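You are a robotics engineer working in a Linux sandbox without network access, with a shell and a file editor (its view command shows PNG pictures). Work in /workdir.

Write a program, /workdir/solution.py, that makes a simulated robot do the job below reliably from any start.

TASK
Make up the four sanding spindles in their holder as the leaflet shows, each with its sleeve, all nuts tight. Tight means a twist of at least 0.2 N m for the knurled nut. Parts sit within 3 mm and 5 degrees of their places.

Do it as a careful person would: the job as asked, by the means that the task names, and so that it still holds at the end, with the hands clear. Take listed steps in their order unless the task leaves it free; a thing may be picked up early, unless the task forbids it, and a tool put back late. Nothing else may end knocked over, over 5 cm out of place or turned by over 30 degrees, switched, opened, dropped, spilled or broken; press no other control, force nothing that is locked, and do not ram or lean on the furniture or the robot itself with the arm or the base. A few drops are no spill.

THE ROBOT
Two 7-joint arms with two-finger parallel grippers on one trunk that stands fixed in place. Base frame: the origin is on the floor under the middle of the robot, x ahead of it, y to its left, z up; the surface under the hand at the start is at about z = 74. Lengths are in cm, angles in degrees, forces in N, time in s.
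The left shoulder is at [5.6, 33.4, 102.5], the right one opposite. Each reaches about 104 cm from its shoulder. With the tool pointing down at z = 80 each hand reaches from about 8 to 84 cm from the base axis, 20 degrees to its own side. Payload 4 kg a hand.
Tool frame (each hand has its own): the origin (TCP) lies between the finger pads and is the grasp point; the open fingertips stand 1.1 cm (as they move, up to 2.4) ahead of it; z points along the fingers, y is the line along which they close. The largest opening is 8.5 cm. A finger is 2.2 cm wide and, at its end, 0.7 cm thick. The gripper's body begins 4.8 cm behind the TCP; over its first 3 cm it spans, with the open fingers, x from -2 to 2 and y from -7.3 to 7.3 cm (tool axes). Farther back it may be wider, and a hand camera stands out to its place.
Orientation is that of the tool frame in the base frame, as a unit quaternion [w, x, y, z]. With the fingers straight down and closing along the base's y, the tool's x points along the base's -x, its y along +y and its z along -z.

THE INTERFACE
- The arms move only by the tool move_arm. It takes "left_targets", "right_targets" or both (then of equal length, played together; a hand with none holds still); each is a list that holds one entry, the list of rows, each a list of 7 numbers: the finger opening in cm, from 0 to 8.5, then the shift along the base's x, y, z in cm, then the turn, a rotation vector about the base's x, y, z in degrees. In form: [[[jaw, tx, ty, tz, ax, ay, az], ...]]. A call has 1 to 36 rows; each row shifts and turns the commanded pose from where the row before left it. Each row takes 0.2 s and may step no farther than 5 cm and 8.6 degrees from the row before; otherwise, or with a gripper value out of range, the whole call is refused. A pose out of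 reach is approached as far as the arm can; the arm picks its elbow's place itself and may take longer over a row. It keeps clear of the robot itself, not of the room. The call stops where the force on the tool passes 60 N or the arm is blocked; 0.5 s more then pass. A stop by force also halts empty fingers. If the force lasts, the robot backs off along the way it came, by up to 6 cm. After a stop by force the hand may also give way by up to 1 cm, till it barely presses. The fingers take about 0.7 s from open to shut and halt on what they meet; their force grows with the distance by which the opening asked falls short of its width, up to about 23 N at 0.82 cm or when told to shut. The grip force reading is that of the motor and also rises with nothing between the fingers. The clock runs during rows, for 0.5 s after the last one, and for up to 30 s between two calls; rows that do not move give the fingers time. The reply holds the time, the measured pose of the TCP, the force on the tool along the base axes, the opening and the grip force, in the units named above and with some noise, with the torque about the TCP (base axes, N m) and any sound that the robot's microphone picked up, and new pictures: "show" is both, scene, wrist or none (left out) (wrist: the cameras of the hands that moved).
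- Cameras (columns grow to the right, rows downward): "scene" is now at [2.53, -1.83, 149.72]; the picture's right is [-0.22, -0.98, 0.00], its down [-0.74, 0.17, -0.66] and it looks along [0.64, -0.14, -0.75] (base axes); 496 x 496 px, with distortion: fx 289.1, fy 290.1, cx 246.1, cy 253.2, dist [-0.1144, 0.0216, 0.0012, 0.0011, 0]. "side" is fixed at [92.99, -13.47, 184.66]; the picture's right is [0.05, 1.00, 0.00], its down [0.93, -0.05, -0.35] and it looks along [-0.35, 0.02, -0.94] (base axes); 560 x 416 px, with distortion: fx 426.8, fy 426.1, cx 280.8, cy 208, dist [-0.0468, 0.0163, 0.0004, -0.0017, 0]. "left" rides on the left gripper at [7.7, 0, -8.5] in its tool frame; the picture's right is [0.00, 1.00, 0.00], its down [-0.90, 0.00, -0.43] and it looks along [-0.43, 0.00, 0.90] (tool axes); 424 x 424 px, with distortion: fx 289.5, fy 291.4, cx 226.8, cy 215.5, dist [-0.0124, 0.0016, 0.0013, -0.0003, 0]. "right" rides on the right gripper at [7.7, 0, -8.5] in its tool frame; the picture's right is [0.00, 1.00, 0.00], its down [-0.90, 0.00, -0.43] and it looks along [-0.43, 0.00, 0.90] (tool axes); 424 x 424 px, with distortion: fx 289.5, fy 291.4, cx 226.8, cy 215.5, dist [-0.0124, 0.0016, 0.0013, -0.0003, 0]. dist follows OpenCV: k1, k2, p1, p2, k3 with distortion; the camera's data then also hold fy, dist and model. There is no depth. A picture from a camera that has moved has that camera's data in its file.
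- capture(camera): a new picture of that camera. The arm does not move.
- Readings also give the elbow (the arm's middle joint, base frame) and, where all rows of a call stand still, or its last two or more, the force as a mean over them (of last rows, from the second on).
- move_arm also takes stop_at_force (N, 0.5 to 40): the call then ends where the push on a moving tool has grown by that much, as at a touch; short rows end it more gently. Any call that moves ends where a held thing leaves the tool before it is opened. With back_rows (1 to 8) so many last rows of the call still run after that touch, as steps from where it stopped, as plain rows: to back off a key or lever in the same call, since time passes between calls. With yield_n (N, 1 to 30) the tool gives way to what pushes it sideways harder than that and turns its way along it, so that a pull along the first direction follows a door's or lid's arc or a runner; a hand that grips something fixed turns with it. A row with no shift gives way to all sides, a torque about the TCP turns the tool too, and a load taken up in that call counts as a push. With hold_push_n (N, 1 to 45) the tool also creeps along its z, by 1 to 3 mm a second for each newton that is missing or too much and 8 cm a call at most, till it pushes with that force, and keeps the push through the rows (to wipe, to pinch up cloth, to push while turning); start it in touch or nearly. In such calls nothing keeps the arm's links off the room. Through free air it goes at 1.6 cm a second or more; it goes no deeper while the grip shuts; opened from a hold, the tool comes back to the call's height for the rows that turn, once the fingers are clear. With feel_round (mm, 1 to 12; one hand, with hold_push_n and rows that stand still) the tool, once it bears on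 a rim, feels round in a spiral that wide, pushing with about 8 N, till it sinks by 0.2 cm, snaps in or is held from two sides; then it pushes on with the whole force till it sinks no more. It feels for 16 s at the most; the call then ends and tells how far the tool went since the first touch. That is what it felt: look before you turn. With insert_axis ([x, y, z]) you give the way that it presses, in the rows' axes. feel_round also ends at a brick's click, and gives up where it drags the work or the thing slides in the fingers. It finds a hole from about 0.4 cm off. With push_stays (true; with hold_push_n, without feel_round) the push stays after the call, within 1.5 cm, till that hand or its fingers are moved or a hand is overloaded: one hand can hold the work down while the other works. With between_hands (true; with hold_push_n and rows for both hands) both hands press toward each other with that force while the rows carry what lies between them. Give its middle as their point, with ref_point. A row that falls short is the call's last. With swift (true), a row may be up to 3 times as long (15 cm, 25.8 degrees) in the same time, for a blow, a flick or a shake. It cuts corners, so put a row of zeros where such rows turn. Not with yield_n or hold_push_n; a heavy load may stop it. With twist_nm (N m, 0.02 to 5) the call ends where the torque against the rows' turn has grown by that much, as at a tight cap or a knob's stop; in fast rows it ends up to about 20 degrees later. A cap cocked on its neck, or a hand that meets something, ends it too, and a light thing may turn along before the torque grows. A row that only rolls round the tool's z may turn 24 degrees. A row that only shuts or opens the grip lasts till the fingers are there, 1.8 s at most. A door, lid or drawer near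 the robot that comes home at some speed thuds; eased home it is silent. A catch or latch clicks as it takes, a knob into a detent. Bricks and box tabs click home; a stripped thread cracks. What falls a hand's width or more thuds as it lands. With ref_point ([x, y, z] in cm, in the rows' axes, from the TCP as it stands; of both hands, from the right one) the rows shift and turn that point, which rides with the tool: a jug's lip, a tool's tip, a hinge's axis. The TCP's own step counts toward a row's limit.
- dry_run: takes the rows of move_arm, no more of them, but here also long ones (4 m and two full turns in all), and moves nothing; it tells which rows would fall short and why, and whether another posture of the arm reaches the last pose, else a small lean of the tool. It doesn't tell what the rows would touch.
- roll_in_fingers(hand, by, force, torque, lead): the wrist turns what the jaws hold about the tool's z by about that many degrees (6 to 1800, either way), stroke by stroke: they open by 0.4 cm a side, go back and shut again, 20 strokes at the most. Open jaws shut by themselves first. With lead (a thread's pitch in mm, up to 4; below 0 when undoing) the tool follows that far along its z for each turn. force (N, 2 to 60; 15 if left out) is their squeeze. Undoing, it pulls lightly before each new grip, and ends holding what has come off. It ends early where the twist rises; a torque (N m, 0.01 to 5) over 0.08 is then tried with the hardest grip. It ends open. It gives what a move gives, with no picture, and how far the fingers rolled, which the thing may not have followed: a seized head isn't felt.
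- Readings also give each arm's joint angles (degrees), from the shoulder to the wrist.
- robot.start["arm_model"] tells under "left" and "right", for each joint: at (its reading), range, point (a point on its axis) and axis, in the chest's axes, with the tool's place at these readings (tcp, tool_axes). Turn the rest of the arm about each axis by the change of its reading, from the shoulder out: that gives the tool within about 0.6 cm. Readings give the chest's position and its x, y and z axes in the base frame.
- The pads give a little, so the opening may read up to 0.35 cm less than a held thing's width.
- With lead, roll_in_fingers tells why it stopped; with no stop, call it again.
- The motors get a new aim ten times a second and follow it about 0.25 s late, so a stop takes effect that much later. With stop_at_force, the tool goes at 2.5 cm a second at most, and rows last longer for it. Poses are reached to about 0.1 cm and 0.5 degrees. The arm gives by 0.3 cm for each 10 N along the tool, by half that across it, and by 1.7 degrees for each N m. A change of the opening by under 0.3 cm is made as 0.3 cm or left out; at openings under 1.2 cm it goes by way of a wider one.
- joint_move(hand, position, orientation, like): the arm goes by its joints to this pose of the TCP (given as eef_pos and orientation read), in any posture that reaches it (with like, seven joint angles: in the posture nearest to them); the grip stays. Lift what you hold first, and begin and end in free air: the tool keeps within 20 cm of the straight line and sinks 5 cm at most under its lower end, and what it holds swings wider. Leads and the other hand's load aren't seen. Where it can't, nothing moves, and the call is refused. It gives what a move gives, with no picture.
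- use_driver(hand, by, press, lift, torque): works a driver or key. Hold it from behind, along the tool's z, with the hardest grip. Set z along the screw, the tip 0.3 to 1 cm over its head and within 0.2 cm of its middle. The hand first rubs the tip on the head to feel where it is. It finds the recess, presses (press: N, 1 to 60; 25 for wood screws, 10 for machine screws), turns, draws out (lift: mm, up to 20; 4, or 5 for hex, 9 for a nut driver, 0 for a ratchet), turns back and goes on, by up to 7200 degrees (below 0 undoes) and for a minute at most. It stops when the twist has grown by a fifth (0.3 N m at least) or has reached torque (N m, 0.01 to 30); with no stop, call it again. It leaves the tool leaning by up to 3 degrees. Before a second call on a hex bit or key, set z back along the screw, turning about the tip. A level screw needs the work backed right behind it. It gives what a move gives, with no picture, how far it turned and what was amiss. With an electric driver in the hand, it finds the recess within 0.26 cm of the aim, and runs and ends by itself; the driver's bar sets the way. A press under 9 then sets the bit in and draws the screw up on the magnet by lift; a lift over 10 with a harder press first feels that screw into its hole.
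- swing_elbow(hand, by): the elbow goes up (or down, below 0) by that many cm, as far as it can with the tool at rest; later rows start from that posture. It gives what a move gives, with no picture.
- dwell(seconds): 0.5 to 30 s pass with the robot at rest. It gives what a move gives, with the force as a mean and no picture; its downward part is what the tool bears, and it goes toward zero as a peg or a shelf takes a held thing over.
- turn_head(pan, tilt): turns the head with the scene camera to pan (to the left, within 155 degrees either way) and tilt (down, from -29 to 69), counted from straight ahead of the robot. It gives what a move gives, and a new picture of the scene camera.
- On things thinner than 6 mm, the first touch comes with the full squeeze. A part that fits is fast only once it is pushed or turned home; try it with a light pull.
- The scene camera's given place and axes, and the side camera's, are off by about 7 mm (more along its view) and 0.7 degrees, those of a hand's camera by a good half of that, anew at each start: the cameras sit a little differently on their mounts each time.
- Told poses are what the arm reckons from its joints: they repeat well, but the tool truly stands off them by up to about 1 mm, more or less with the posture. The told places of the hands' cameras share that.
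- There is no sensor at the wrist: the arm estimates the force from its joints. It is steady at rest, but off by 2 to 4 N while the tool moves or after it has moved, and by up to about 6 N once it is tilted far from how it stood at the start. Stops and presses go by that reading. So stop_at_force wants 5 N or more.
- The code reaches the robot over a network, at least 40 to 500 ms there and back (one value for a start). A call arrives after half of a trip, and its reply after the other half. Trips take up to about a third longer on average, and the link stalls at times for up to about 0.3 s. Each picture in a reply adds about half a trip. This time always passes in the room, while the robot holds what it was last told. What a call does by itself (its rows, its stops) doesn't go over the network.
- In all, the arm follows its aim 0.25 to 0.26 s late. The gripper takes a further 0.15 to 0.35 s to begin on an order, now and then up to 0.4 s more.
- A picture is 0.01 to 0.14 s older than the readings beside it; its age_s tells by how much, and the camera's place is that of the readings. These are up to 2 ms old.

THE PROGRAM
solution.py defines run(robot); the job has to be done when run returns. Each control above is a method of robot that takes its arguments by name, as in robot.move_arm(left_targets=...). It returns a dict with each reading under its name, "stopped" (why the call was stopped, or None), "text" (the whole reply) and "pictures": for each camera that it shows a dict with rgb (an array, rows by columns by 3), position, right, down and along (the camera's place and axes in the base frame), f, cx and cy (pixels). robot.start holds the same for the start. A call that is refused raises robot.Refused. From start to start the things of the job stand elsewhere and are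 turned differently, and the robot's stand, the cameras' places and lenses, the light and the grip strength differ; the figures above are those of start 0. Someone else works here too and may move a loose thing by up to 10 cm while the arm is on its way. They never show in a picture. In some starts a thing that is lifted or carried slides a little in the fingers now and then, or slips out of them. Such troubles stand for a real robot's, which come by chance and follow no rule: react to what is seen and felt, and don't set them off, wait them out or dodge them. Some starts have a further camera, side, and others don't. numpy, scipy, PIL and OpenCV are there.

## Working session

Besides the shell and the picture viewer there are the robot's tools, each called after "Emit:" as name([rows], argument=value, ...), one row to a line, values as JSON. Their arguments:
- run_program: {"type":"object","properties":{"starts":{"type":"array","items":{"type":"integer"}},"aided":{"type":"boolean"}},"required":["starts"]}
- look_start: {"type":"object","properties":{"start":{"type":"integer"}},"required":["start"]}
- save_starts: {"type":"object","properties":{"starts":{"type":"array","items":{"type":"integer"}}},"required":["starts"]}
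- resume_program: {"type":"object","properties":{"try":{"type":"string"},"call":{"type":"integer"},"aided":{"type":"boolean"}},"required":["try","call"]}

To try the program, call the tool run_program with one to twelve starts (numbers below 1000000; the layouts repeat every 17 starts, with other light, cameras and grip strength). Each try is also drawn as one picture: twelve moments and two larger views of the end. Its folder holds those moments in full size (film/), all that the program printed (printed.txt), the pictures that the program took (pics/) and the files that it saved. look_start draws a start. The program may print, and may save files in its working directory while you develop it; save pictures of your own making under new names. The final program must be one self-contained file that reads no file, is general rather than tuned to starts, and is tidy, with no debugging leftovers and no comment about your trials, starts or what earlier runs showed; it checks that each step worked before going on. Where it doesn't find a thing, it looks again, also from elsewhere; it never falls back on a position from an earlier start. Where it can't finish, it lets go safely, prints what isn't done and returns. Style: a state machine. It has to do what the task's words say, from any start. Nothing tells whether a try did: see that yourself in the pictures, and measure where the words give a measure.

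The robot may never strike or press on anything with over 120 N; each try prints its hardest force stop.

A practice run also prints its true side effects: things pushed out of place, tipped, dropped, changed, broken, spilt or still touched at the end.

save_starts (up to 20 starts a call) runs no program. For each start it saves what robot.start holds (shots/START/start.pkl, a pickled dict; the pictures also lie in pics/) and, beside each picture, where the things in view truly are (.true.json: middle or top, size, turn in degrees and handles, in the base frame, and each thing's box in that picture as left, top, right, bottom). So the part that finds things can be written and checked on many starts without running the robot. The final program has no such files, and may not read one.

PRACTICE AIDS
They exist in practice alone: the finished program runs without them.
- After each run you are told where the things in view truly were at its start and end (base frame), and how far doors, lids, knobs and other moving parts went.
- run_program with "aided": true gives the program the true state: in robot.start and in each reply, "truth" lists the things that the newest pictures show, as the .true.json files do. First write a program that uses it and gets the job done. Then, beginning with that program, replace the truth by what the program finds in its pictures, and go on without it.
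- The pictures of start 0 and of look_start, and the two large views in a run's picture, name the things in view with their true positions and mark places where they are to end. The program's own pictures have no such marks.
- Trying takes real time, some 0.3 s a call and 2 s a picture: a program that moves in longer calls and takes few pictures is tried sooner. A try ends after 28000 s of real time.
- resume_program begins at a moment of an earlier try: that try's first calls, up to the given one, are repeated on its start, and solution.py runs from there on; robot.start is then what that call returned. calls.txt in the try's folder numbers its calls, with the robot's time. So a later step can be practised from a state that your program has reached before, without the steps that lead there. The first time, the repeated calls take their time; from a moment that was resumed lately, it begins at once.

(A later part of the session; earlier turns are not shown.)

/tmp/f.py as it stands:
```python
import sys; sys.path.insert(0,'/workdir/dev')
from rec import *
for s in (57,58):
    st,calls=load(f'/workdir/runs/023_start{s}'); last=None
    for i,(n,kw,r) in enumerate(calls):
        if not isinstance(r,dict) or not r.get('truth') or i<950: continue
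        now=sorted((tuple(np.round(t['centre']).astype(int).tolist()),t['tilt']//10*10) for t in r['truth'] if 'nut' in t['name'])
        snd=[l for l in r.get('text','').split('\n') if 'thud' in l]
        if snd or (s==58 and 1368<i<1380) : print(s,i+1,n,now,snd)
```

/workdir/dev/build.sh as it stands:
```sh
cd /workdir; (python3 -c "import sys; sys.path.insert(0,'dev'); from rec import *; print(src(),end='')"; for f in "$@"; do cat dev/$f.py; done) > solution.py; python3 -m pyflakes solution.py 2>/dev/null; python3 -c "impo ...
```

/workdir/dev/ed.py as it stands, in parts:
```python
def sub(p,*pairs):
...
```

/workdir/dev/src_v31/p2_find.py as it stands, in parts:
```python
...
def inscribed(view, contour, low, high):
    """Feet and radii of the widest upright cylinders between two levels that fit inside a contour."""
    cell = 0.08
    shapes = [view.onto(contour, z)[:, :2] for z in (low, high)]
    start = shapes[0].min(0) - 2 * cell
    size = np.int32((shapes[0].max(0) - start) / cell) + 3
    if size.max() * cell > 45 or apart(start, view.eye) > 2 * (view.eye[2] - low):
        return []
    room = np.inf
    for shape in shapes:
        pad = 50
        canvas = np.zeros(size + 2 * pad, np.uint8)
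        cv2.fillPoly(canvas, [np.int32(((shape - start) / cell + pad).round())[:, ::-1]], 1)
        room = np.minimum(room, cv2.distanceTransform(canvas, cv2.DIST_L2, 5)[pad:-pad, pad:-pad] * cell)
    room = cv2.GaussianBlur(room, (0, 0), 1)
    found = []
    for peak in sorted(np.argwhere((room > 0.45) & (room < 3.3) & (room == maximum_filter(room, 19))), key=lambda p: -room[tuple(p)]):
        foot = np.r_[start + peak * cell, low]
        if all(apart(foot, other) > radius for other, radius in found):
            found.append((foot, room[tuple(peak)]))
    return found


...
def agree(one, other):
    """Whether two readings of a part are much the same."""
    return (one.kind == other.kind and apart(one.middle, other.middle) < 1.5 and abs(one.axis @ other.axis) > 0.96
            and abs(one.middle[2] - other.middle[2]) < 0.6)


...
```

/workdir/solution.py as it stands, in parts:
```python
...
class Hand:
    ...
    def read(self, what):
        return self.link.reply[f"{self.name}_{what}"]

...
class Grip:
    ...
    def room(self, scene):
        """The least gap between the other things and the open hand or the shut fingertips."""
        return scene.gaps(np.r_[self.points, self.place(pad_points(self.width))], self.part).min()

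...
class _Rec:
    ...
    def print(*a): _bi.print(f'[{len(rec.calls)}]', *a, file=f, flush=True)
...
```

```bash
cd /workdir; cat src/p3_hand.py src/p4_scene.py src/p5_plan.py
```

```text
# ---------------------------------------------------------------- the arms

TOUCH = 6.0     # N
PLAIN_POSTURE = [0, 15, 0, 105, 0, 70, 0]


class Trouble(Exception):
    """A step did not go as it should."""


@dataclass(frozen=True)
class Pose:
    """A pose of the TCP. The yaw is not wrapped, so it also tells how far the wrist is wound."""
    at: np.ndarray
    yaw: float
    lean: float = 0.0

    @property
    def axes(self):
        return attitude(self.yaw, self.lean)

    @property
    def wrist(self):
        return self.at - WRIST_BEHIND * self.axes[:, 2]

    def at_height(self, z):
        return replace(self, at=np.array([*self.at[:2], z]))

    def towards(self, other, share):
        return Pose(*(a + (b - a) * share for a, b in ((self.at, other.at), (self.yaw, other.yaw), (self.lean, other.lean))))


class Link:
    """The robot with its latest readings."""

    def __init__(self, robot):
        self.robot, self.reply = robot, robot.start

    def call(self, control, **arguments):
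        self.reply = getattr(self.robot, control)(**arguments)
        return self.reply


class Hand:
    """One arm. Rows are steps from the commanded pose, so that pose is kept track of here."""

    def __init__(self, link, name):
        self.link, self.name = link, name
        self.side = 1 if name == "left" else -1
        self.shoulder = np.array(link.reply["chest position"]) + [5.6, 33.4 * self.side, 0]
        self.mount, self.tones = np.zeros(6), []
        self.jaw = OPEN
        self.resync()

    def read(self, what):
        return self.link.reply[f"{self.name}_{what}"]

    @property
    def position(self):
        return np.array(self.read("eef_pos"), float)

    @property
    def axes(self):
        w, x, y, z = self.read("orientation")
        return Rotation.from_quat([x, y, z, w]).as_matrix()

    @property
    def opening(self):
        return min(max(self.read("opening"), 0.0), OPEN + 0.1)

    @property
    def pose(self):
        axes = self.axes
        yaw = math.degrees(math.atan2(-axes[0, 1], axes[1, 1]))
        by_joint = self.yaw_at(self.position, 165 - self.read("joint angles")[6])
        return Pose(self.position, yaw + 360 * round((by_joint - yaw) / 360), math.degrees(math.asin(axes[2, 0])))

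    def yaw_at(self, point, winding):
        """The yaw at which the wrist is wound so far; at 180 the camera is on the side away from the shoulder."""
        return bearing(point - self.shoulder) + self.side * winding

    def winding(self, pose):
        return self.side * (pose.yaw - self.yaw_at(pose.at, 0))

    def reaches(self, pose):
        """Whether the arm takes this pose elbow up, clear of its joints' ends and of a straight shoulder or wrist."""
        line = pose.wrist - self.shoulder
        span = np.linalg.norm(line)
        if not (26.5 < span < 72.0 and 20 < self.winding(pose) < 320):
            return False
        rise = math.asin(line[2] / span) + math.acos((UPPER_ARM ** 2 + span ** 2 - FOREARM ** 2) / (2 * UPPER_ARM * span))
        forearm = line - UPPER_ARM * (math.cos(rise) * heading(bearing(line)) + math.sin(rise) * UP)
        bend = math.acos(np.clip(forearm @ pose.axes[:, 2] / FOREARM, -1, 1))
        return math.degrees(rise) < 86 and 20 < math.degrees(bend) < 112

    def within_reach(self, pose, most=40):
        """The pose, with the least change of lean that brings it into reach."""
        leaning = (replace(pose, lean=pose.lean + change) for change in sorted(range(-most, most + 1, 4), key=abs))
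        return next((other for other in leaning if self.reaches(other)), pose)

    def yaw_along(self, yaw, point):
        """That one of the yaws along a line at which the wrist is wound most comfortably."""
        return yaw + 180 * round((self.yaw_at(point, 150) - yaw) / 180)

    def resync(self):
        self.aim, self.aim_axes = self.position, self.axes

    def send(self, rows, **options):
        """Plays rows of shift and turn; True if they ran to their end."""
        for first in range(0, len(rows), 36):
            batch = rows[first:first + 36]
            targets = {f"{self.name}_targets": [[[float(self.jaw), *map(float, row)] for row in batch]]}
            reply = self.link.call("move_arm", **targets, **options)
            if reply["stopped"] or "out of reach" in reply["text"]:
                self.resync()
                return False
            for row in batch:
                self.aim = self.aim + row[:3]
                self.aim_axes = Rotation.from_rotvec(row[3:], degrees=True).as_matrix() @ self.aim_axes
        return True

    def go(self, *poses, step=3.0, **options):
        """Goes in straight lines through the poses; True if it got there."""
        rows, here, axes = [], replace(self.pose, at=self.aim), self.aim_axes
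        for goal in poses:
            swing = math.hypot(goal.yaw - here.yaw, goal.lean - here.lean)
            count = max(1, math.ceil(np.linalg.norm(goal.at - here.at) / step), math.ceil(swing / 7))
            for k in range(1, count + 1):
                next_axes = here.towards(goal, k / count).axes
                rows.append(np.r_[(goal.at - here.at) / count, Rotation.from_matrix(next_axes @ axes.T).as_rotvec(degrees=True)])
                axes = next_axes
            here = goal
        return self.send(rows, **options)

    def must_go(self, *poses, **options):
        if not self.go(*poses, **options):
            raise Trouble(f"the {self.name} hand stopped: {self.link.reply['stopped'] or 'out of reach'}")

    def shift(self, by, step=3.0, **options):
        count = max(1, math.ceil(np.linalg.norm(by) / step))
        return self.send([np.r_[np.asarray(by, float) / count, 0, 0, 0]] * count, **options)

    def settle(self, pose, tolerance=0.04):
        """Takes out what the joints' friction leaves between the measured pose and this one."""
        for _ in range(4):
            off = pose.at - self.position
            twist = Rotation.from_matrix(pose.axes @ self.axes.T).as_rotvec(degrees=True)
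            if np.linalg.norm(off * [1, 1, 0.4]) < tolerance and np.linalg.norm(twist[:2]) < 0.4:
                return
            if np.linalg.norm(off) > 1 or np.linalg.norm(twist) > 4 or not self.send([0.7 * np.r_[off, twist]]):
                raise Trouble(f"the {self.name} hand is not where it should be")

    def touch_down(self, depth, step):
        """Goes down by this much at most; True if it met something. A stop that doesn't repeat was noise."""
        bottom, last = self.aim[2] - depth, np.inf
        while not self.shift((bottom - self.aim[2]) * UP, step, stop_at_force=TOUCH):
            if self.aim[2] > last - 0.1 or self.aim[2] <= bottom:
                return True
            last, step = self.aim[2], min(step, 0.1)
        return False

    def set_jaw(self, opening):
        self.jaw = min(opening, OPEN)
        self.shift(np.zeros(3))

    def lift_elbow(self):
        """Keeps the elbow above the line from shoulder to wrist; most strictly where it would stand out."""
        line, elbow = self.pose.wrist - self.shoulder, np.array(self.read("elbow")) - self.shoulder
        outwards = self.side * elbow @ np.cross(UP, line) / np.linalg.norm(line[:2])
        if abs(outwards) > 7 or outwards > 3 and self.side * elbow[1] > -3:
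            self.link.call("swing_elbow", hand=self.name, by=25)
            self.resync()

    @property
    def contorted(self):
        """Whether the shoulder or the wrist is in its mirrored posture, in which the joints soon meet their ends."""
        first, _, third, _, fifth, _, _ = np.abs(self.read("joint angles"))
        return min(first, third) > 80 or fifth > 90

    def unwind(self):
        if self.contorted:
            with contextlib.suppress(self.link.robot.Refused):
                self.link.call("joint_move", hand=self.name, position=self.read("eef_pos"),
                               orientation=self.read("orientation"), like=PLAIN_POSTURE)
            self.resync()

    def look(self):
        picture = self.link.robot.capture(camera=self.name)["pictures"][self.name]
        view = View(picture, self.position, self.opening, self.mount, self.tones)
        self.tones.append(view.tone)
        return view
# ---------------------------------------------------------------- what is known of the bench

class Scene:
    """The holder, the leaflet, the stand, the parts, and a map of where the table is bare."""
    CELL = 0.5

    def __init__(self, holder, leaflet):
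        self.holder, self.table = holder, holder.origin[2]
        self.leaflet = leaflet and Frame(np.array([*leaflet.origin[:2], self.table]), leaflet.yaw)
        self.loose, self.mounted, self.flanges = [], [], flanges(holder)
        self.stand = None
        self.sights = []        # the pictures of a search, each with what is to be left out of it
        self.wary = False       # whether to trust that a part is propped up where it also seems to rest plainly
        self.grid = level_grid(MAP_LOW, MAP_HIGH, self.CELL, self.table)
        self.bare = np.zeros(self.grid.shape[:2], bool)
        # The holder's block, tabs and spindles as boxes in its frame: from and to along it, half width, height.
        first, last = HOLDER_ENDS
        self.boxes = [(first, last, HOLDER_HALF_WIDTH, HOLDER_TOP), (first - 2.8, first, 1.4, 0.8), (last, last + 2.8, 1.4, 0.8)]
        self.boxes += [(at - 0.7, at + 0.7, 0.7, SPINDLE_TIP) for at in SPINDLE_AT]

    def alike(self, kind):
        """The mounted parts that have the colour of this kind."""
        return [part.points(0.1) for part in self.mounted if part.kind.family == kind.family]

    def fixtures(self):
        """The hulls of the holder's boxes and of the leaflet."""
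        hulls = [self.holder.to_base(corners((a, b), (-half, half), (0, top))) for a, b, half, top in self.boxes]
        if self.leaflet:
            span = (-LEAFLET_HALF_WIDTH, LEAFLET_HALF_WIDTH)
            ridge = LEAFLET_HEIGHT * math.tan(math.radians(LEAFLET_LEAN))
            hulls.append(self.leaflet.to_base(np.r_[corners((0, LEAFLET_DEPTH), span, (0,)),
                                                    corners((ridge,), span, (LEAFLET_HEIGHT,))]))
        return hulls

    def observe(self, view, held=None, sought=None, searching=False):
        """Takes in a picture; gives the loose parts that it shows.

        Those of the sought kind are found even if fallen, and in a search even if propped up.
        """
        blind = view.fingers | view.cover([held.points(0.4)] if held else [])
        hidden = blind | view.cover(self.fixtures() + [part.points(0.1) for part in self.mounted], 1)
        if sought in WASHERS:   # a steep washer mirrors the table; in front of the holder it stands out all the same
            behind = view.cover(self.fixtures()[:1] + [part.points() for part in self.mounted])
            view.mirrored = grow(~grow(~(view.table & behind), 3), 3)
        shown = find_upright(view, self.table, hidden)
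        self.stand = find_stand(view, self.table, shown, self.stand, hidden)
        if sought and sought.family != "washer":
            sure = view.cover([part.points() for part in shown if part.support > 0.9], 2)
            shown += find_fallen(view, sought, self.table, hidden | sure)
        shown, unseen = list(filter(self.can_rest, shown)), []
        for part in self.loose:
            rivals, trusted = [new for new in shown if overlap(part, new)], part.propped and self.wary
            if not trusted and any(part.propped or abs(new.tilt - part.tilt) < 45 for new in rivals):
                continue
            if (again := track(view, part, blind) or track(view, part, hidden)) and self.can_rest(again):
                shown = [other for other in shown if not (trusted and other in rivals)] + [again]
            elif not rivals and not has_gone(view, part, hidden):
                unseen.append(part)
        shown = distinct(shown)
        for part in self.propped_parts(view, sought) if searching else ():
            rivals = [other for other in shown + unseen if overlap(part, other)]
            if all(part.support > other.support - 0.1 if other.propped else self.wary and not agree(part, other) for other in rivals):
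                shown = [other for other in shown if not overlap(part, other)] + [part]
                unseen = [other for other in unseen if not overlap(part, other)]
        self.loose = shown + unseen
        self.map_ground(view, hidden | view.cover([part.points(0.2) for part in self.loose]))
        return shown

    def propped_parts(self, view, kind):
        """The parts of this kind that this picture shows together with one of the last two of the search."""
        decoys = self.fixtures()[1:] + self.alike(kind)
        if kind.family == "washer":
            decoys += [flange.points() for flange in self.flanges]
        sight, earlier = (view, view.fingers | view.cover(decoys, 1) & ~grow(view.mirrored, 3)), self.sights[-2:]
        self.sights = earlier + [sight]
        parts = [part for other in earlier for part in find_propped(sight, other, kind, self.table, self.can_rest)]
        return distinct(part for part in parts if all(other.gap(part.points()).min() > -0.5 for other in self.mounted))

    def can_rest(self, part):
        """Whether a part that seems to rest flat has something under it there, and is not in the stand."""
        level = part.bottom[2] - self.table
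        if not part.flat:
            return True
        if level > STAND_SEAT + 0.3:
            along, across, _ = self.holder.from_base(part.middle)
            return HOLDER_ENDS[0] < along < HOLDER_ENDS[1] and abs(across) < HOLDER_HALF_WIDTH
        if self.stand is None:
            return True
        if level > STAND_BOARD + 0.3:
            return any(apart(part.middle, peg.foot) < 0.6 for peg in self.stand.pegs)
        if level > 0.3:
            return self.stand.gap(part.bottom) < 0.15 and all(part.gap(peg.points()).min() > -0.3 for peg in self.stand.pegs)
        return self.stand.gap(part.points()).min() > -0.3

    def forget(self, part):
        self.loose = [other for other in self.loose if other is not part]

    def map_ground(self, view, hidden):
        below = apart(self.grid, view.eye) < 1.2 * (view.eye[2] - self.table)
        self.bare |= below & (view.lay_flat([view.table & ~hidden], self.grid)[0] > 0.9)

    def gaps(self, points, but=None):
        """How far each point is from the things on the table, but for one part."""
        u, v, height = self.holder.from_base(points).T
        gaps = [np.max([a - u, u - b, np.abs(v) - half, height - top], axis=0) for a, b, half, top in self.boxes]
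        gaps += [part.gap(points) for part in self.loose + self.mounted + self.flanges if part is not but]
        if self.stand:
            gaps.append(self.stand.gap(points))
            gaps += [peg.gap(points) for peg in self.stand.pegs if not but or apart(peg.foot, but.foot) > 0.6]
        if self.leaflet:
            u, v, _ = self.leaflet.from_base(points).T
            cos, sin, _ = heading(LEAFLET_LEAN)
            gaps.append(np.max([height * sin - u * cos, u - LEAFLET_DEPTH, np.abs(v) - LEAFLET_HALF_WIDTH,
                                height - LEAFLET_HEIGHT], axis=0) - 1.0)
        return np.min(gaps, axis=0)

    def clearance(self, pose, points):
        """The least gap of points that ride with the tool."""
        return self.gaps(pose.at + points @ pose.axes.T).min()

    def sight(self, eye, part):
        """How much room the view of a part has to spare; below 0, something hides it in part."""
        return self.gaps(np.linspace(part.middle + UP, eye, 30), part).min() - part.kind.radius

    def free_spot(self, near, suits):
        """A roomy and near place on the bare table that suits, else None."""
        bare = cv2.morphologyEx(np.uint8(self.bare), cv2.MORPH_CLOSE, np.ones((5, 5)))
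        spots = self.grid[::4, ::4].reshape(-1, 3)
        room = np.minimum(cv2.distanceTransform(bare, cv2.DIST_L2, 5)[::4, ::4].ravel() * self.CELL, self.gaps(spots))
        order = np.argsort(0.06 * apart(spots, near) - np.minimum(room, 8))
        return next(filter(suits, spots[order[room[order] > 4]]), None)
# ---------------------------------------------------------------- planning

TRAVEL = 17.0           # height of the TCP over the table while it crosses the bench
OVERVIEW = 32.0
TIP_OVER_FOOT = {"drum": 2.3, "sleeve": 2.3, "washer": -0.2, "nut": 0.45}
PARKING = {"left": (38.0, 25.0, 102.0), "right": (33.0, -56.0, 102.0)}
INBOARD = 39.0          # the hand keeps to the right of this y if it can: the room at the left isn't seen
DETOUR = 2.5            # the cost of setting a part down and taking it anew
LEAST_ROOM = 0.15       # between the hand and anything but the part
FEELING = 0.5           # over this last stretch the fingers feel their way down to a part that is propped up
TURNING_LEAN = -30      # a fallen part taken at this lean is set down a quarter turn further


@dataclass
class Grip:
    """A way to take a part."""
    hand: Hand
    part: Solid
    pose: Pose
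    spare: float = 1.6      # by how much the jaws are wider than the part as they come down
    cost: float = 0.0

    @property
    def width(self):
        return self.part.width(self.pose.axes[:, 1])

    @property
    def opening(self):
        return self.width + self.spare

    def place(self, points):
        """Points that ride with the tool, as far down as it goes without feeling its way."""
        return self.pose.at + FEELING * self.part.propped * UP + points @ self.pose.axes.T

    @property
    def points(self):
        return self.place(hand_points(self.opening))

    def room(self, scene):
        """The least gap between the other things and the open hand or the shut fingertips."""
        return scene.gaps(np.r_[self.points, self.place(pad_points(self.width))], self.part).min()

    def following(self, part):
        """The same grip on the part as it is seen now."""
        swing = (bearing(part.axis) - bearing(self.part.axis) + 90) % 180 - 90 if self.part.slope > 0.1 else 0.0
        at = part.middle + turn("z", swing) @ (self.pose.at - self.part.middle)
        return replace(self, part=part, pose=Pose(at, self.pose.yaw + swing, self.pose.lean))


def grip_pose(part, yaw, lean, table):
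    """The pose at which the shut fingers hold a part in its middle."""
    axes, sin = attitude(yaw, lean), math.sin(math.radians(lean))
    if part.propped:
        back, tips = 0.0, part.middle + 0.4 * axes[:, 2]
    elif part.upright:
        is_washer = part.kind.family == "washer"
        back = 0.85 if is_washer and lean else PAD_HALF_WIDTH * min(2 * sin, 0.6)
        floor = table + (0.05 if is_washer else 0.35) + (PAD_HALF_WIDTH - back) * sin
        tips = np.array([*part.foot[:2], max(part.foot[2] + TIP_OVER_FOOT[part.kind.family], floor)])
    else:
        back, tips = 0.0, part.bottom + max(part.half_height - 1.0, 0.2 + PAD_HALF_WIDTH * abs(sin)) * UP
        if lean < 0:    # the pads must clear the table after the turn, too
            tips = tips + min(0.3, part.width(heading(yaw)) / 2 - 1.15) * heading(yaw)
    return Pose(tips - axes @ [-back, 0, fingertip(part.width(axes[:, 1]))], yaw, lean)


def carrying_pose(held, spot, yaw):
    """The pose at which a held part, given in the tool frame, rests on a spot, as upright as the lean allows."""
    lean = 0 if abs(held.axis[1]) > 0.7 else math.degrees(math.atan2(held.axis[0], -held.axis[2]))
    lean = np.clip((lean + 90) % 180 - 90, -20, 45) if held.kind.family == "washer" else (lean + 20) % 90 - 20
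    return Pose(spot - held.moved(0, attitude(yaw, lean)).bottom, yaw, lean)


def can_work(hand, pose, table):
    """Whether the hand can come down to this pose, clear of the other one in its parking place."""
    other = PARKING["right" if hand.name == "left" else "left"]
    return (hand.reaches(pose) and hand.reaches(pose.at_height(min(pose.at[2] + 5.5, table + TRAVEL)))
            and hand.reaches(hand.within_reach(pose.at_height(table + TRAVEL), 12))
            and min(apart(pose.at, other), apart(pose.wrist, other)) > 22)


def grip_yaws(part, hand, angles=(0,)):
    """The yaws at which to take a part: any if it stands, else those at these angles to its axis."""
    if part.slope < 0.1:
        return [hand.yaw_at(part.middle, winding) for winding in range(25, 320, 10)]
    return [hand.yaw_along(bearing(part.axis) + angle, part.middle) + more for angle in angles for more in (-180, 0, 180)]


def direct_poses(part, hand, table):
    """Poses, with their costs, that put an upright part straight on its spindle or turn a fallen one the right way."""
    for yaw in grip_yaws(part, hand):
        if not (part.propped or part.kind is NUT and part.lying and part.axis @ heading(yaw) > 0):
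            yield grip_pose(part, yaw, 0 if part.upright else TURNING_LEAN, table), 0.0


def fetching_poses(part, hand, table):
    """Poses, with their costs, in which a part is only brought to a better place."""
    for yaw in grip_yaws(part, hand):
        for lean in range(0, 50, 10):
            yield grip_pose(part, yaw, lean, table), DETOUR + lean / 20


def awkward_poses(part, hand, table):
    """Like fetching_poses, for a part in a tight place: by its ends, askew, off its middle, or higher up."""
    is_washer = part.kind.family == "washer"
    angles = (0, -18, 18) + ((90, 72, 108) if part.slope > 0.97 and not is_washer else ())
    lifts = (0,) if is_washer or part.propped or part.kind.radius < 1.2 else (0, 0.6)
    shifts = (0, 0.6, -0.6) + ((0.9, -0.9) if is_washer else ())
    for yaw, lean in itertools.product(grip_yaws(part, hand, angles), range(-20 * part.propped, 50, 5)):
        pose = grip_pose(part, yaw, lean, table)
        may_shift = lean <= (0 if is_washer and not part.propped else 20)
        for shift, lift in itertools.product(shifts if may_shift else (0,), lifts):
            cost = DETOUR + abs(lean) / 20 + 5 * abs(shift) ** 4 + 2 * lift + abs(skew(part, yaw)) / 15
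            yield replace(pose, at=pose.at + shift * heading(yaw) + lift * UP), cost


def skew(part, yaw):
    """By how much jaws at this yaw turn a part as they close on it."""
    return (yaw - bearing(part.axis) + 45) % 90 - 45 if part.slope > 0.1 else 0.0


def plan_grip(scene, part, hand, poses, failed=()):
    """The best grip at one of these poses, with room and a free view, unlike those that failed; else None."""
    poses = [(pose, cost) for pose, cost in poses(part, hand, scene.table) if can_work(hand, pose, scene.table)]
    grips = []
    for spare, penalty in ((1.6, 0), (0.8, 1)):
        for pose, cost in poses:
            grip = Grip(hand, part, pose, spare)
            points, room = grip.points, grip.room(scene)
            if min(room, part.gap(points).min()) > LEAST_ROOM:
                sight = min(scene.sight(pose.at + pose.axes @ CAMERA_AT + above * UP, part) for above in (4, 12))
                repeats = sum(old.hand is hand and apart(old.pose.at, pose.at) < 2 and abs(old.pose.yaw - pose.yaw) < 45
                              for old in failed)
                grip.cost = (cost + penalty + ((hand.winding(pose) - 170) / 150) ** 2 + 2 * max(0, 1.5 - room)
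                             + 10 * max(0, 0.4 - room) + max(0, -sight) + max(0, points[:, 1].max() - INBOARD) + 2 * repeats)
                grips.append(grip)
        if any(grip.cost < DETOUR for grip in grips):
            break
    return min(grips, key=lambda grip: grip.cost, default=None)


def plan_route(scene, hand, start, end):
    """Waypoints between two poses at the height of travel; they draw back where reach or room is short."""
    points = hand_points(OPEN)[::3]

    def drawn_back(pose):
        at = hand.shoulder + min(apart(pose.at, hand.shoulder), 44) * heading(bearing(pose.at - hand.shoulder))
        return Pose(np.array([*at[:2], pose.at[2]]), pose.yaw)

    def passable(route):
        poses = [a.towards(b, share) for a, b in zip([start] + route, route) for share in np.linspace(0.1, 0.9, 12)]
        return all(hand.reaches(pose) and scene.clearance(pose, points) > 0.5 for pose in poses)

    routes = [end], [drawn_back(start), end], [drawn_back(end), end], [drawn_back(start), drawn_back(end), end]
    return next((route for route in routes if passable(route)), routes[-1])
```

```bash
cd /workdir; sed -n 1,300p src/p6_job.py
```

```text
# ---------------------------------------------------------------- the job

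TABLE = 74.0
SOFT_SQUEEZE = 0.32     # a harder grip cracks a sleeve and closes a drum's bore
TIGHT = 0.2             # N m
THREAD_LEAD = 1.25      # mm
SETBACKS_PER_STEP = 14


class State(Enum):
    SURVEY = auto()
    CALIBRATE = auto()
    NEXT_STEP = auto()
    CHOOSE = auto()
    SEARCH = auto()
    APPROACH = auto()
    GRASP = auto()
    SET_DOWN = auto()
    ALIGN = auto()
    FIT = auto()
    TIGHTEN = auto()
    CHECK = auto()
    RESEAT = auto()
    RECOVER = auto()
    FINISH = auto()
    END = auto()


@dataclass(eq=False)
class Step:
    """One part to be put on one spindle."""
    kind: Kind
    spindle: int
    setbacks: int = 0
    offered: bool = False       # a part has been over the spindle, and may be on it
    twist: float = 0.0          # to which a nut was tightened
    done: bool = False
    failed: list = field(default_factory=list)      # the grips that did not get hold of a part

    def __str__(self):
        return f"{self.kind} on the {SIZES[self.spindle]} spindle"

    @property
    def seat(self):
        """The height of the seated part's foot over the table."""
        if self.kind is NUT:
            return DRUM_TOP + (WASHERS[0].height if self.spindle else 0.0)
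        return DRUM_TOP if self.kind.family == "washer" else FLANGE_TOP


class Job:
    """The state machine: each state is the method of its name, which gives the next state."""

    def __init__(self, robot):
        self.link = Link(robot)
        self.left, self.right = Hand(self.link, "left"), Hand(self.link, "right")
        self.steps = [Step(kind, SIZES.index(kind.size)) for kind in DRUMS + SLEEVES + WASHERS]
        self.steps += [Step(NUT, spindle) for spindle in range(4)]
        self.views = []         # the pictures of the survey
        self.scene = None
        self.stations = []      # for each spindle: the hand that fits its parts, its yaw, and where it sees the axis
        self.step = self.grip = None
        self.second_round = False
        self.hand = self.left   # the hand at work; the other one is parked
        self.held = None        # the part in its fingers, in the tool frame
        self.viewpoints = []    # from where the step's part is still to be looked for, in groups

    def run(self):
        state = State.SURVEY
        while state is not State.END:
            try:
                state = getattr(self, state.name.lower())()
            except (Trouble, self.link.robot.Refused) as trouble:
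                print(f"{self.step or 'getting ready'}: {trouble}")
                state = self.after_trouble(state)

    def after_trouble(self, state):
        if state is State.FINISH:
            return State.END
        if self.step is None:
            return State.FINISH
        self.step.setbacks += 1
        if state in (State.APPROACH, State.GRASP):
            self.step.failed.append(self.grip)
            self.plan_search(self.grip.part.middle)
        return State.RECOVER if self.step.setbacks <= SETBACKS_PER_STEP + 2 else State.FINISH

    # ---- moving about and looking

    @property
    def table(self):
        return self.scene.table if self.scene else TABLE

    def use(self, hand):
        if hand is not self.hand or hand.contorted:
            self.park()
            self.hand = hand

    def park(self):
        self.travel(Pose(np.array(PARKING[self.hand.name]), 180 * self.hand.side))
        self.hand.unwind()

    def rise(self):
        pose = self.hand.pose
        if pose.at[2] < self.table + TRAVEL - 0.5:
            self.hand.must_go(self.hand.within_reach(pose.at_height(self.table + TRAVEL)), step=1.5)

    def travel(self, goal):
        """Crosses the bench at a safe height, to the goal or to a place above it."""
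        hand = self.hand
        self.rise()
        start, end = hand.pose, hand.within_reach(goal.at_height(max(goal.at[2], self.table + TRAVEL)))
        for waypoint in plan_route(self.scene, hand, start, end) if self.scene else [end]:
            stride = 1 if hand is self.left else 2
            legs = 1 + int(max(abs(waypoint.yaw - start.yaw) / 60, apart(waypoint.at, start.at) / 20) / stride)
            for leg in range(1, legs + 1):
                hand.must_go(start.towards(waypoint, leg / legs))
                hand.lift_elbow()
            start = waypoint

    def overview(self, x, y):
        """The hand and pose that look straight down on a place from high up."""
        hand = self.left if y > 0 else self.right
        return hand, Pose(np.array([x, y, self.table + OVERVIEW]), 180 * hand.side, 28)

    def look_from(self, hand, pose):
        self.use(hand)
        self.travel(pose)
        return hand.look()

    def further_viewpoints(self):
        places = [(48, y) for y in (-12, -36, -60)] + [(72, y) for y in (-60, -36, -12, 6, 24)]
        places += [(58, 22), (48, 22), (48, 2), (58, 2), (58, -12), (58, -36), (58, -60)]
        return [self.overview(x, y) for x, y in places]

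    def plan_search(self, place=None):
        """Lines up the views of a search: first close ones from several sides of a place, if one is given."""
        self.scene.sights, self.viewpoints = [], [[viewpoint] for viewpoint in self.further_viewpoints()]
        self.scene.wary = bool(self.step and len(self.step.failed) % 2)
        if place is not None:
            hand = min((self.left, self.right), key=lambda hand: apart(hand.shoulder, place))
            at = np.array([*place[:2], self.table + TRAVEL + 5])
            poses = [hand.within_reach(Pose(at, hand.yaw_at(at, winding), 10)) for winding in (250, 180, 110)]
            self.viewpoints.insert(0, [(hand, pose) for pose in poses
                                       if hand.reaches(pose) and self.scene.clearance(pose, hand_points(OPEN)) > 1])

    # ---- getting ready

    def survey(self):
        """Looks over the bench with both hand cameras, and finds the holder and the leaflet."""
        for y in (-12, -36, -60, 22, 2):
            self.add_view(*self.overview(58, y))
        others = iter(self.further_viewpoints())
        while (holder := find_holder(self.views, TABLE)) is None:
            viewpoint = next(others, None)
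            if viewpoint is None:
                raise Trouble("the holder is not to be seen")
            self.add_view(*viewpoint)
        self.rebuild_scene(holder)
        return State.CALIBRATE

    def add_view(self, hand, pose):
        try:
            self.views.append(self.look_from(hand, pose))
        except Trouble as trouble:
            print(f"getting ready: one view is left out, {trouble}")

    def rebuild_scene(self, holder):
        self.scene = Scene(holder, find_leaflet(self.views, holder.origin[2]))
        for view in self.views:
            self.scene.observe(view)

    def calibrate(self):
        """Sights the flanges from all sides and feels the table's height, to correct holder and cameras."""
        holder = self.scene.holder
        for hand, along in ((self.left, 4), (self.right, 12)):
            at = holder.to_base([along, 0, TRAVEL + 1])
            for winding in (220, 290, 130, 45):
                pose = hand.within_reach(Pose(at, hand.yaw_at(at, winding)))
                if hand.reaches(pose) and abs(pose.lean) < 25 and self.scene.clearance(pose, hand_points(OPEN)) > 1:
                    self.add_view(hand, pose)
        holder = Frame(np.array([*holder.origin[:2], self.feel_table()]), holder.yaw)
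        for _ in range(2):
            sightings = [(view, seen) for view in self.views if (seen := sight_flanges(view, holder, view.fingers))]
            if len(sightings) < 3:
                raise Trouble("the holder's flanges are not to be seen")
            holder = calibrate(sightings, holder, 0.04)
            for view in self.views:
                view.place()
        self.rebuild_scene(holder)
        self.stations = [self.sight_spindle(spindle) for spindle in range(4)]
        return State.NEXT_STEP

    def feel_table(self):
        hand = self.hand

        def over(spot):
            return Pose(spot + (fingertip(3.0) + 3) * UP, hand.yaw_at(spot, 180))

        spot = self.scene.free_spot(self.scene.holder.to_base([12, -12, 0]), lambda spot: can_work(hand, over(spot), TABLE))
        if spot is None:
            raise Trouble("no free place on the table")
        pose = over(spot)
        hand.jaw = 3.0
        self.travel(pose)
        hand.must_go(pose, stop_at_force=2 * TOUCH)
        if not hand.touch_down(6, 0.15):
            raise Trouble("the table is not to be felt")
        height = hand.position[2] - fingertip(hand.opening)
        self.rise()
        hand.jaw = OPEN
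        return height

    def sight_spindle(self, spindle):
        """Measures a spindle's place in the posture in which parts are put on it."""
        flange = self.scene.flanges[spindle]
        at = flange.foot + (TRAVEL - 2 - FLANGE_TOP) * UP
        poses = {hand: Pose(at, hand.yaw_along(self.scene.holder.yaw, at)) for hand in (self.right, self.left)}
        hand = next((hand for hand in poses if can_work(hand, poses[hand], self.table)),
                    min(poses, key=lambda hand: apart(hand.shoulder, at)))
        self.use(hand)
        self.travel(poses[hand])
        hand.must_go(poses[hand])
        view = hand.look()
        hidden = view.fingers | view.cover([Solid(Kind("spindle", "", 0.65, 6.4), flange.foot).points()], 2)
        seen = fit_solid(view, flange, hidden, (0.15, 0.15, 0, 0, 0, 0.05))
        axis = seen.foot if seen.support > 0.7 and apart(seen.foot, flange.foot) < 0.25 else flange.foot
        return hand, poses[hand].yaw, axis - FLANGE_TOP * UP

    # ---- fetching a part

    def next_step(self):
        """Takes up the first step that is neither done nor given up, and needs none that was given up.

        The steps that were given up get a second round at the end, when the bench is emptier.
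        """
        given_up = {step.spindle for step in self.steps if not step.done and step.setbacks > SETBACKS_PER_STEP}
        self.step = next((step for step in self.steps if not step.done and step.spindle not in given_up), None)
        self.plan_search()
        if self.step:
            return State.CHECK if self.step.offered else State.CHOOSE
        if self.second_round or not given_up:
            return State.FINISH
        self.second_round = True
        for step in self.steps:
            step.setbacks = 0
        return State.NEXT_STEP

    def choose(self):
        """Chooses part, hand and grip: if it can, so that the part goes straight to its spindle."""
        parts = [part for part in self.scene.loose if part.kind == self.step.kind]
        grips = [plan_grip(self.scene, part, self.taker(part), direct_poses, self.step.failed) for part in parts]
        for poses, too_dear in ((fetching_poses, DETOUR), (awkward_poses, 3 * DETOUR)):
            if not any(grip and grip.cost < too_dear for grip in grips):
                grips += [plan_grip(self.scene, part, hand, poses, self.step.failed)
                          for part in parts for hand in (self.left, self.right)]
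        if not any(grips):
            return State.SEARCH
        self.grip = min(filter(None, grips), key=lambda grip: grip.cost - 10 * grip.part.support)
        return State.APPROACH

    def taker(self, part):
        """The hand that puts an upright part on its spindle, or that turns a fallen one."""
        return self.stations[self.step.spindle][0] if part.upright else self.right

    def search(self):
        if not self.viewpoints:
            print(f"{self.step}: found no such part within reach")
            self.step.setbacks = SETBACKS_PER_STEP + 1
            return State.NEXT_STEP
        for hand, pose in self.viewpoints.pop(0):
            hand.jaw = OPEN
            self.scene.observe(self.look_from(hand, pose), sought=self.step.kind, searching=True)
        return State.CHOOSE

    def approach(self):
        """Comes down over the part in two stages, and measures it anew at each."""
        hand = self.grip.hand
        self.use(hand)
        self.rise()
        hand.jaw = self.grip.opening
        self.travel(self.grip.pose)
        self.confirm_part()
        part, pose = self.grip.part, self.grip.pose
        hand.must_go(pose.at_height(part.middle[2] + part.half_height + fingertip(hand.jaw) + 2.7), step=1.5)
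        self.confirm_part()
        return State.GRASP

    def confirm_part(self):
        """Measures the part anew. One that is hidden or propped up may not show well, but must not have gone."""
        old, view = self.grip.part, self.hand.look()
        blocked = self.scene.sight(view.eye, old) < -0.6 * old.kind.radius
        shown = self.scene.observe(view, sought=old.kind)
        part = next((part for part in shown if agree(part, old) and part.propped == old.propped
                     and (part.axis @ old.axis > 0 or old.kind is not NUT)), None)
        if part is None and (blocked or old.propped) and old in self.scene.loose:
            return
        if part is None:
            self.scene.forget(old)
            raise Trouble("the part is not as it was seen")
```

```bash
cd /workdir; sed -n 300,600p src/p6_job.py
```

```text
            raise Trouble("the part is not as it was seen")
        self.grip = self.grip.following(part)
        if self.grip.room(self.scene) < LEAST_ROOM - 0.1:
            raise Trouble("something is in the fingers' way")

    def grasp(self):
        """Shuts the fingers on the part, and measures how it sits in them."""
        hand, part, pose, width = self.hand, self.grip.part, self.grip.pose, self.grip.width
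        self.scene.forget(part)
        hand.must_go(pose.at_height(hand.aim[2]))
        if part.propped or part.kind.family == "washer" and part.foot[2] < self.table + 1:
            advance = (fingertip(width) - fingertip(hand.opening)) * pose.axes[:, 2] @ -UP
            hand.must_go(pose.at_height(pose.at[2] + FEELING), step=0.5, stop_at_force=1.5 * TOUCH)
            if not hand.touch_down(FEELING + (advance + 0.2 if part.propped else 1.0), 0.08) and not part.propped:
                raise Trouble("the table is not to be felt")
            poses = [pose.at_height(hand.position[2] + advance + rise) for rise in np.arange(0, 1, 0.05)]
            pose = next((pose for pose in poses if self.scene.clearance(pose, pad_points(width)) > -0.03), poses[0])
            hand.must_go(pose)
        else:
            hand.must_go(pose, step=0.5, stop_at_force=1.5 * TOUCH)
            hand.settle(pose)
        hand.set_jaw(width - (SOFT_SQUEEZE if part.kind.family in ("drum", "sleeve") else 1.1 if part.propped else width))
        if not self.grips(width):
            raise Trouble(f"the fingers shut to {hand.opening:.2f} cm, not on the part")
        self.hold(centred(part.kind, part.middle, turn("z", skew(part, pose.yaw)) @ part.axis))
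        self.hold(self.measure_held(hand.look(), self.carried, (0.2, 0.1, 0, 0, 0, 0.08)))
        self.plan_search()
        direct = (part.upright and not part.propped and hand is self.taker(part) and pose.lean == 0
                  and np.linalg.norm(pose.at - grip_pose(part, pose.yaw, 0, self.table).at) < 0.4)
        return State.ALIGN if direct else State.SET_DOWN

    def grips(self, width):
        return abs(self.hand.opening - width) < 0.3 and self.hand.read("grip_force") > 1.5

    def still_holds(self):
        return self.grips(self.held.width([0, 1, 0]))

    def hold(self, part):
        axes = self.hand.axes
        self.held = part.moved(-axes.T @ self.hand.position, axes.T)

    @property
    def carried(self):
        """The held part in the base frame."""
        return self.held.moved(self.hand.position, self.hand.axes)

    def measure_held(self, view, guess, slack):
        hidden = view.fingers | view.cover(self.scene.alike(guess.kind))
        part = fit_solid(view, guess, hidden, slack, (6, 3, 2), self.hand.pose.yaw)
        if part.support < 0.6:
            raise Trouble("the part does not sit in the fingers as it should")
        return part

    def follow_slide(self, view):
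        """Measures how far the held part has slid down in the fingers, and takes that into account."""
        known = self.carried
        slide = best_shift(view, [known], view.fingers, np.arange(0.1, -2, -0.05)[:, None] * UP)
        part = self.measure_held(view, replace(known, foot=known.foot + slide), (0.04, 0.04, 0.2, 0, 1.5, 0.02))
        slid = known.foot[2] - part.foot[2]
        if part.tilt > 3:
            self.hold(part)
            raise Trouble("the part has turned in the fingers")
        if slid > 0.25:
            self.hold(replace(known, foot=known.foot - slid * UP))
        return slid

    def set_down(self):
        """Sets the part on a free spot where it can be taken directly; a fallen one gets its quarter turn."""
        hand, kind = self.hand, self.held.kind
        points = hand_points(hand.opening + 1.6)
        steep = carrying_pose(self.held, np.zeros(3), 0).lean > 45

        def over(spot):
            return carrying_pose(self.held, spot, hand.yaw_at(spot, winding))

        def placed(spot):
            return resting(kind, spot, over(spot).axes @ self.held.axis)

        def suits(spot):
            pose, part = over(spot), placed(spot)
            return (can_work(hand, pose, self.table) and abs(pose.wrist[1] + 15) < 45
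                    and apart(spot, PARKING["left"]) > 25 and 36.5 < apart(spot, self.taker(part).shoulder) < 64
                    and self.scene.clearance(pose, points) > 1.5
                    and (grip := plan_grip(self.scene, part, self.taker(part), direct_poses)) and grip.cost < 1)

        for winding in (100, 80) if steep else (180, 100, 260):
            if (spot := self.scene.free_spot(self.stations[self.step.spindle][2], suits)) is not None:
                break
        else:
            raise Trouble("no free place on the table")
        self.travel(over(spot))
        self.scene.observe(hand.look(), self.carried)
        if not suits(spot):
            raise Trouble("the spot is not free any more")
        hand.must_go(over(spot + 3 * UP), step=1.5)
        hand.must_go(over(spot + 1.5 * UP), step=0.5, stop_at_force=1.5 * TOUCH)
        hand.touch_down(2.0, 0.12)
        self.scene.loose.append(replace(placed(np.array([*self.carried.middle[:2], self.table])), support=1.0))
        self.let_go()
        self.step.offered = False
        return State.CHOOSE

    def let_go(self):
        self.hand.set_jaw(self.hand.opening + 1.4)
        self.held = None
        self.rise()

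    # ---- putting it on

    def align(self):
        """Brings the part over its spindle, as it sits in the fingers now."""
        hand, (_, yaw, axis) = self.hand, self.stations[self.step.spindle]
        above = axis + (SPINDLE_TIP + 1.6) * UP
        self.travel(carrying_pose(self.held, above, yaw))
        self.step.offered = True
        hand.must_go(carrying_pose(self.held, above, yaw), step=1.0)
        if self.follow_slide(hand.look()) > (1.5 if self.step.kind.height > 2 else 0.25):
            raise Trouble("the part has slid too far in the fingers")
        pose = carrying_pose(self.held, above - 1.0 * UP, yaw)
        hand.must_go(pose, step=0.3)
        hand.settle(pose)
        return State.FIT

    def foot_height(self):
        return self.carried.bottom[2] - self.table

    def fit(self):
        """Lowers the part on to its seat; a nut only on to the start of the thread."""
        hand, family = self.hand, self.step.kind.family
        over_seat, tolerance, step = {"washer": (0.2, 0.3, 0.15), "nut": (THREAD_RUN, 0.16, 0.06)}.get(family, (0, 1.5, 0.2))
        rest = self.step.seat + over_seat
        for attempt in range(4):
            if attempt:
                hand.send([np.zeros(6)] * 2, hold_push_n=7, feel_round=3)
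                hand.resync()
            hand.touch_down(self.foot_height() - rest + 0.4, step)
            if not self.still_holds():
                raise Trouble("the part has left the fingers")
            if self.foot_height() < rest + tolerance:
                break
        else:
            raise Trouble("the part does not go on")
        if family == "nut":
            return State.TIGHTEN
        self.let_go()
        return State.CHECK

    def tighten(self):
        """Runs the nut down its thread until it stops, and turns it home twice over."""
        hand, step, self.held = self.hand, self.step, None
        step.twist = 0.0
        for _ in range(8):
            reply = self.link.call("roll_in_fingers", hand=hand.name, by=720, torque=TIGHT, lead=THREAD_LEAD)
            hand.resync()
            if reply["stopped"] and (first := self.turn_home()) and (second := self.turn_home()):
                step.twist = max(first, second)
                break
        hand.set_jaw(2 * NUT.radius + 1.4)
        self.rise()
        hand.lift_elbow()
        return State.CHECK

    def turn_home(self):
        """Turns the nut on with the hardest grip; gives the twist that it withstood, 0 if it still turned.

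        While the fingers slide round a nut that stands, its knurl makes their opening ripple.
        They open before the hand stops, because the least turn back would loosen the nut.
        """
        hand, axis = self.hand, self.stations[self.step.spindle][2]
        start = Pose(np.array([*axis[:2], hand.position[2]]), hand.yaw_at(axis, 170) + 60)

        def roll(by, rows=1):
            hand.send([np.r_[0, 0, 0, 0, 0, by]] * rows)
            return hand.opening, hand.read("moment")[2]

        hand.jaw = 2 * NUT.radius + 1.4
        hand.must_go(start)
        hand.settle(start)
        hand.set_jaw(0.0)
        if not self.grips(2 * NUT.radius):
            raise Trouble("the nut is not in the fingers")
        roll(-8, 8)
        openings, twists = np.transpose([roll(-3) for _ in range(20)])
        hand.jaw = 2 * NUT.radius + 1.4
        roll(-2, 6)
        if min(np.ptp(openings[:10]), np.ptp(openings[10:])) < 0.05:
            return 0.0
        return np.sort(twists)[-4:].mean() - np.mean([roll(7)[1] for _ in range(10)])

    def check(self):
        """Looks whether the part sits on its seat; if none shows, also from two other sides."""
        step = self.step
        hand, yaw, axis = self.stations[step.spindle]
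        seat = Solid(step.kind, axis + step.seat * UP)
        hand.jaw = OPEN
        for other_yaw in (yaw, hand.yaw_at(axis, 185), hand.yaw_at(axis, 130)):
            view = self.look_from(hand, Pose(axis + TRAVEL * UP, other_yaw))
            hidden = view.fingers | view.cover(self.scene.alike(step.kind))
            if part := find_on_spindle(view, seat, SPINDLE_TIP + 0.3 - step.seat, hidden):
                break
        else:
            step.offered, step.twist = False, 0.0
            return State.CHOOSE
        seated = part.foot[2] - seat.foot[2] < 0.3 and part.tilt < 5
        if not seated or step.kind is NUT and step.twist < TIGHT:
            self.grip = Grip(hand, part, grip_pose(part, yaw, 0, self.table))
            return State.RESEAT
        self.scene.mounted.append(seat)
        self.scene.observe(view)
        step.done = True
        return State.NEXT_STEP

    def reseat(self):
        """Takes hold of a part that hangs on its spindle, to lift or unscrew it and put it on anew."""
        hand, step = self.hand, self.step
        print(f"{step}: not home yet")
        step.setbacks += 1
        if step.setbacks > SETBACKS_PER_STEP:
            return State.NEXT_STEP
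        hand.jaw = self.grip.opening
        self.travel(self.grip.pose)
        if step.kind is not NUT:
            return State.GRASP
        hand.must_go(self.grip.pose, step=0.5, stop_at_force=1.5 * TOUCH)
        if step.setbacks % 2 or self.grip.part.foot[2] < self.table + step.seat + 0.2:
            return State.TIGHTEN
        step.twist = 0.0
        for _ in range(2):
            if self.link.call("roll_in_fingers", hand=hand.name, by=-1440, lead=-THREAD_LEAD)["stopped"]:
                break
        hand.resync()
        hand.set_jaw(0.0)
        if not self.grips(2 * NUT.radius):
            raise Trouble("the nut is not in the fingers")
        pose = hand.pose
        self.hold(Solid(NUT, pose.at + self.grip.part.foot - self.grip.pose.at))
        return State.SET_DOWN

    # ---- after a setback, and at the end

    def recover(self):
        hand = self.hand
        hand.resync()
        lost = self.held and not self.still_holds()
        if lost:
            self.held = None
            self.step.offered |= apart(hand.position, self.stations[self.step.spindle][2]) < 6
            self.plan_search(hand.position)
        if self.held:
            self.rise()
            return State.SET_DOWN
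        hand.set_jaw(max(hand.jaw, self.grip.opening if self.grip else OPEN))
        self.rise()
        if self.step.setbacks > SETBACKS_PER_STEP:
            return State.NEXT_STEP
        if self.step.offered:
            return State.CHECK
        return State.SEARCH if lost or len(self.step.failed) > 1 else State.CHOOSE

    def finish(self):
        undone = [str(step) for step in self.steps if not step.done]
        twists = ", ".join(f"{step.twist:.2f}" for step in self.steps if step.kind is NUT)
        print("Not done: " + "; ".join(undone) if undone else f"All four spindles are made up; twists felt at the nuts: {twists} N m.")
        self.hand.resync()
        if self.held:
            self.hand.touch_down(self.foot_height() + 0.5, 0.3)
            self.let_go()
        self.park()
        return State.END


def run(robot):
    Job(robot).run()
```

```bash
cd /workdir; sh dev/build.sh; python3 - <<'E'
import ast,re,collections
s=open('solution.py').read()
t=ast.parse(s)
defs=set()
for n in ast.walk(t):
    if isinstance(n,(ast.FunctionDef,ast.ClassDef)): defs.add(n.name)
    if isinstance(n,ast.Import): defs|={(a.asname or a.name) for a in n.names}
    if isinstance(n,ast.ImportFrom): defs|={(a.asname or a.name) for a in n.names}
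for n in t.body:
    if isinstance(n,ast.Assign):
        for x in ast.walk(n.targets[0]):
            if isinstance(x,ast.Name): defs.add(x.id)
c=collections.Counter(re.findall(r'\w+',s))
print('once:',[d for d in defs if c[d]<2])
attrs={n.attr for n in ast.walk(t) if isinstance(n,ast.Attribute) and isinstance(n.ctx,ast.Store)}
loads={n.attr for n in ast.walk(t) if isinstance(n,ast.Attribute) and isinstance(n.ctx,ast.Load)}
print('attrs never read:',attrs-loads)
for f in ast.walk(t):
    if isinstance(f,ast.FunctionDef):
        st={n.id for n in ast.walk(f) if isinstance(n,ast.Name) and isinstance(n.ctx,ast.Store)}|{a.arg for a in f.args.args}
        ld={n.id for n in ast.walk(f) if isinstance(n,ast.Name) and isinstance(n.ctx,ast.Load)}
        u=st-ld-{'_','self'}
        if u: print(f.name,u)
print([ (i+1,len(l)) for i,l in enumerate(s.splitlines()) if len(l)>130])
E
grep -n -i -E "truth|open\(|trace|debug|start [0-9]|trial|run 0" solution.py; tail -5 solution.py; grep -n -B3 -A1 '^# -----' solution.py | head -60
```

```text
1839 solution.py
once: ['check', 'grasp', 'align', 'finish', 'recover', 'approach', 'set_down', 'reseat', 'tighten', 'next_step', 'choose']
attrs never read: set()
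[(526, 134), (1039, 134), (1829, 135)]
        return State.END


def run(robot):
    Job(robot).run()
52-        return (np.asarray(points, float) - self.origin) @ turn("z", self.yaw)
53-
54-
55:# ---------------------------------------------------------------- the things of the job
56-
--
194-    return Solid(kind, spot + kind.height * UP, -UP) if kind is NUT and axis[2] < 0 else Solid(kind, spot)
195-
196-
197:# ---------------------------------------------------------------- the hand
198-
--
243-    return np.unique(points.round(1), axis=0)
244-
245-
246:# ---------------------------------------------------------------- pictures
247-
--
433-    return fitted
434-
435-
436:# ---------------------------------------------------------------- finding things in pictures
437-
--
782-    return None
783-
784-
785:# ---------------------------------------------------------------- the arms
786-
--
975-        return view
976-
977-
978:# ---------------------------------------------------------------- what is known of the bench
979-
--
1108-        return next(filter(suits, spots[order[room[order] > 4]]), None)
1109-
1110-
1111:# ---------------------------------------------------------------- planning
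1112-
--
1265-    return next((route for route in routes if passable(route)), routes[-1])
1266-
1267-
1268:# ---------------------------------------------------------------- the job
1269-
```

```bash
cd /workdir; python3 - <<'E'
import sys; sys.path.insert(0,'dev')
from ed import sub
sub('p2_find.py',('''    for peak in sorted(np.argwhere((room > 0.45) & (room < 3.3) & (room == maximum_filter(room, 19))), key=lambda p: -room[tuple(p)]):
''','''    peaks = np.argwhere((room > 0.45) & (room < 3.3) & (room == maximum_filter(room, 19)))
    for peak in sorted(peaks, key=lambda peak: -room[tuple(peak)]):
'''))
sub('p4_scene.py',('''            if all(part.support > other.support - 0.1 if other.propped else self.wary and not agree(part, other) for other in rivals):
''','''            if all(part.support > other.support - 0.1 if other.propped else self.wary and not agree(part, other)
                   for other in rivals):
'''))
sub('p6_job.py',('''        print("Not done: " + "; ".join(undone) if undone else f"All four spindles are made up; twists felt at the nuts: {twists} N m.")
''','''        print("Not done: " + "; ".join(undone) if undone else
              f"All four spindles are made up; twists felt at the nuts: {twists} N m.")
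'''))
E
sh dev/build.sh; cp -r src dev/src_v32; cp solution.py dev/solution_v32.py; md5sum solution.py
```

```text
1842 solution.py
7902621ccd2541d8093ad7d4c46690ba  solution.py
```

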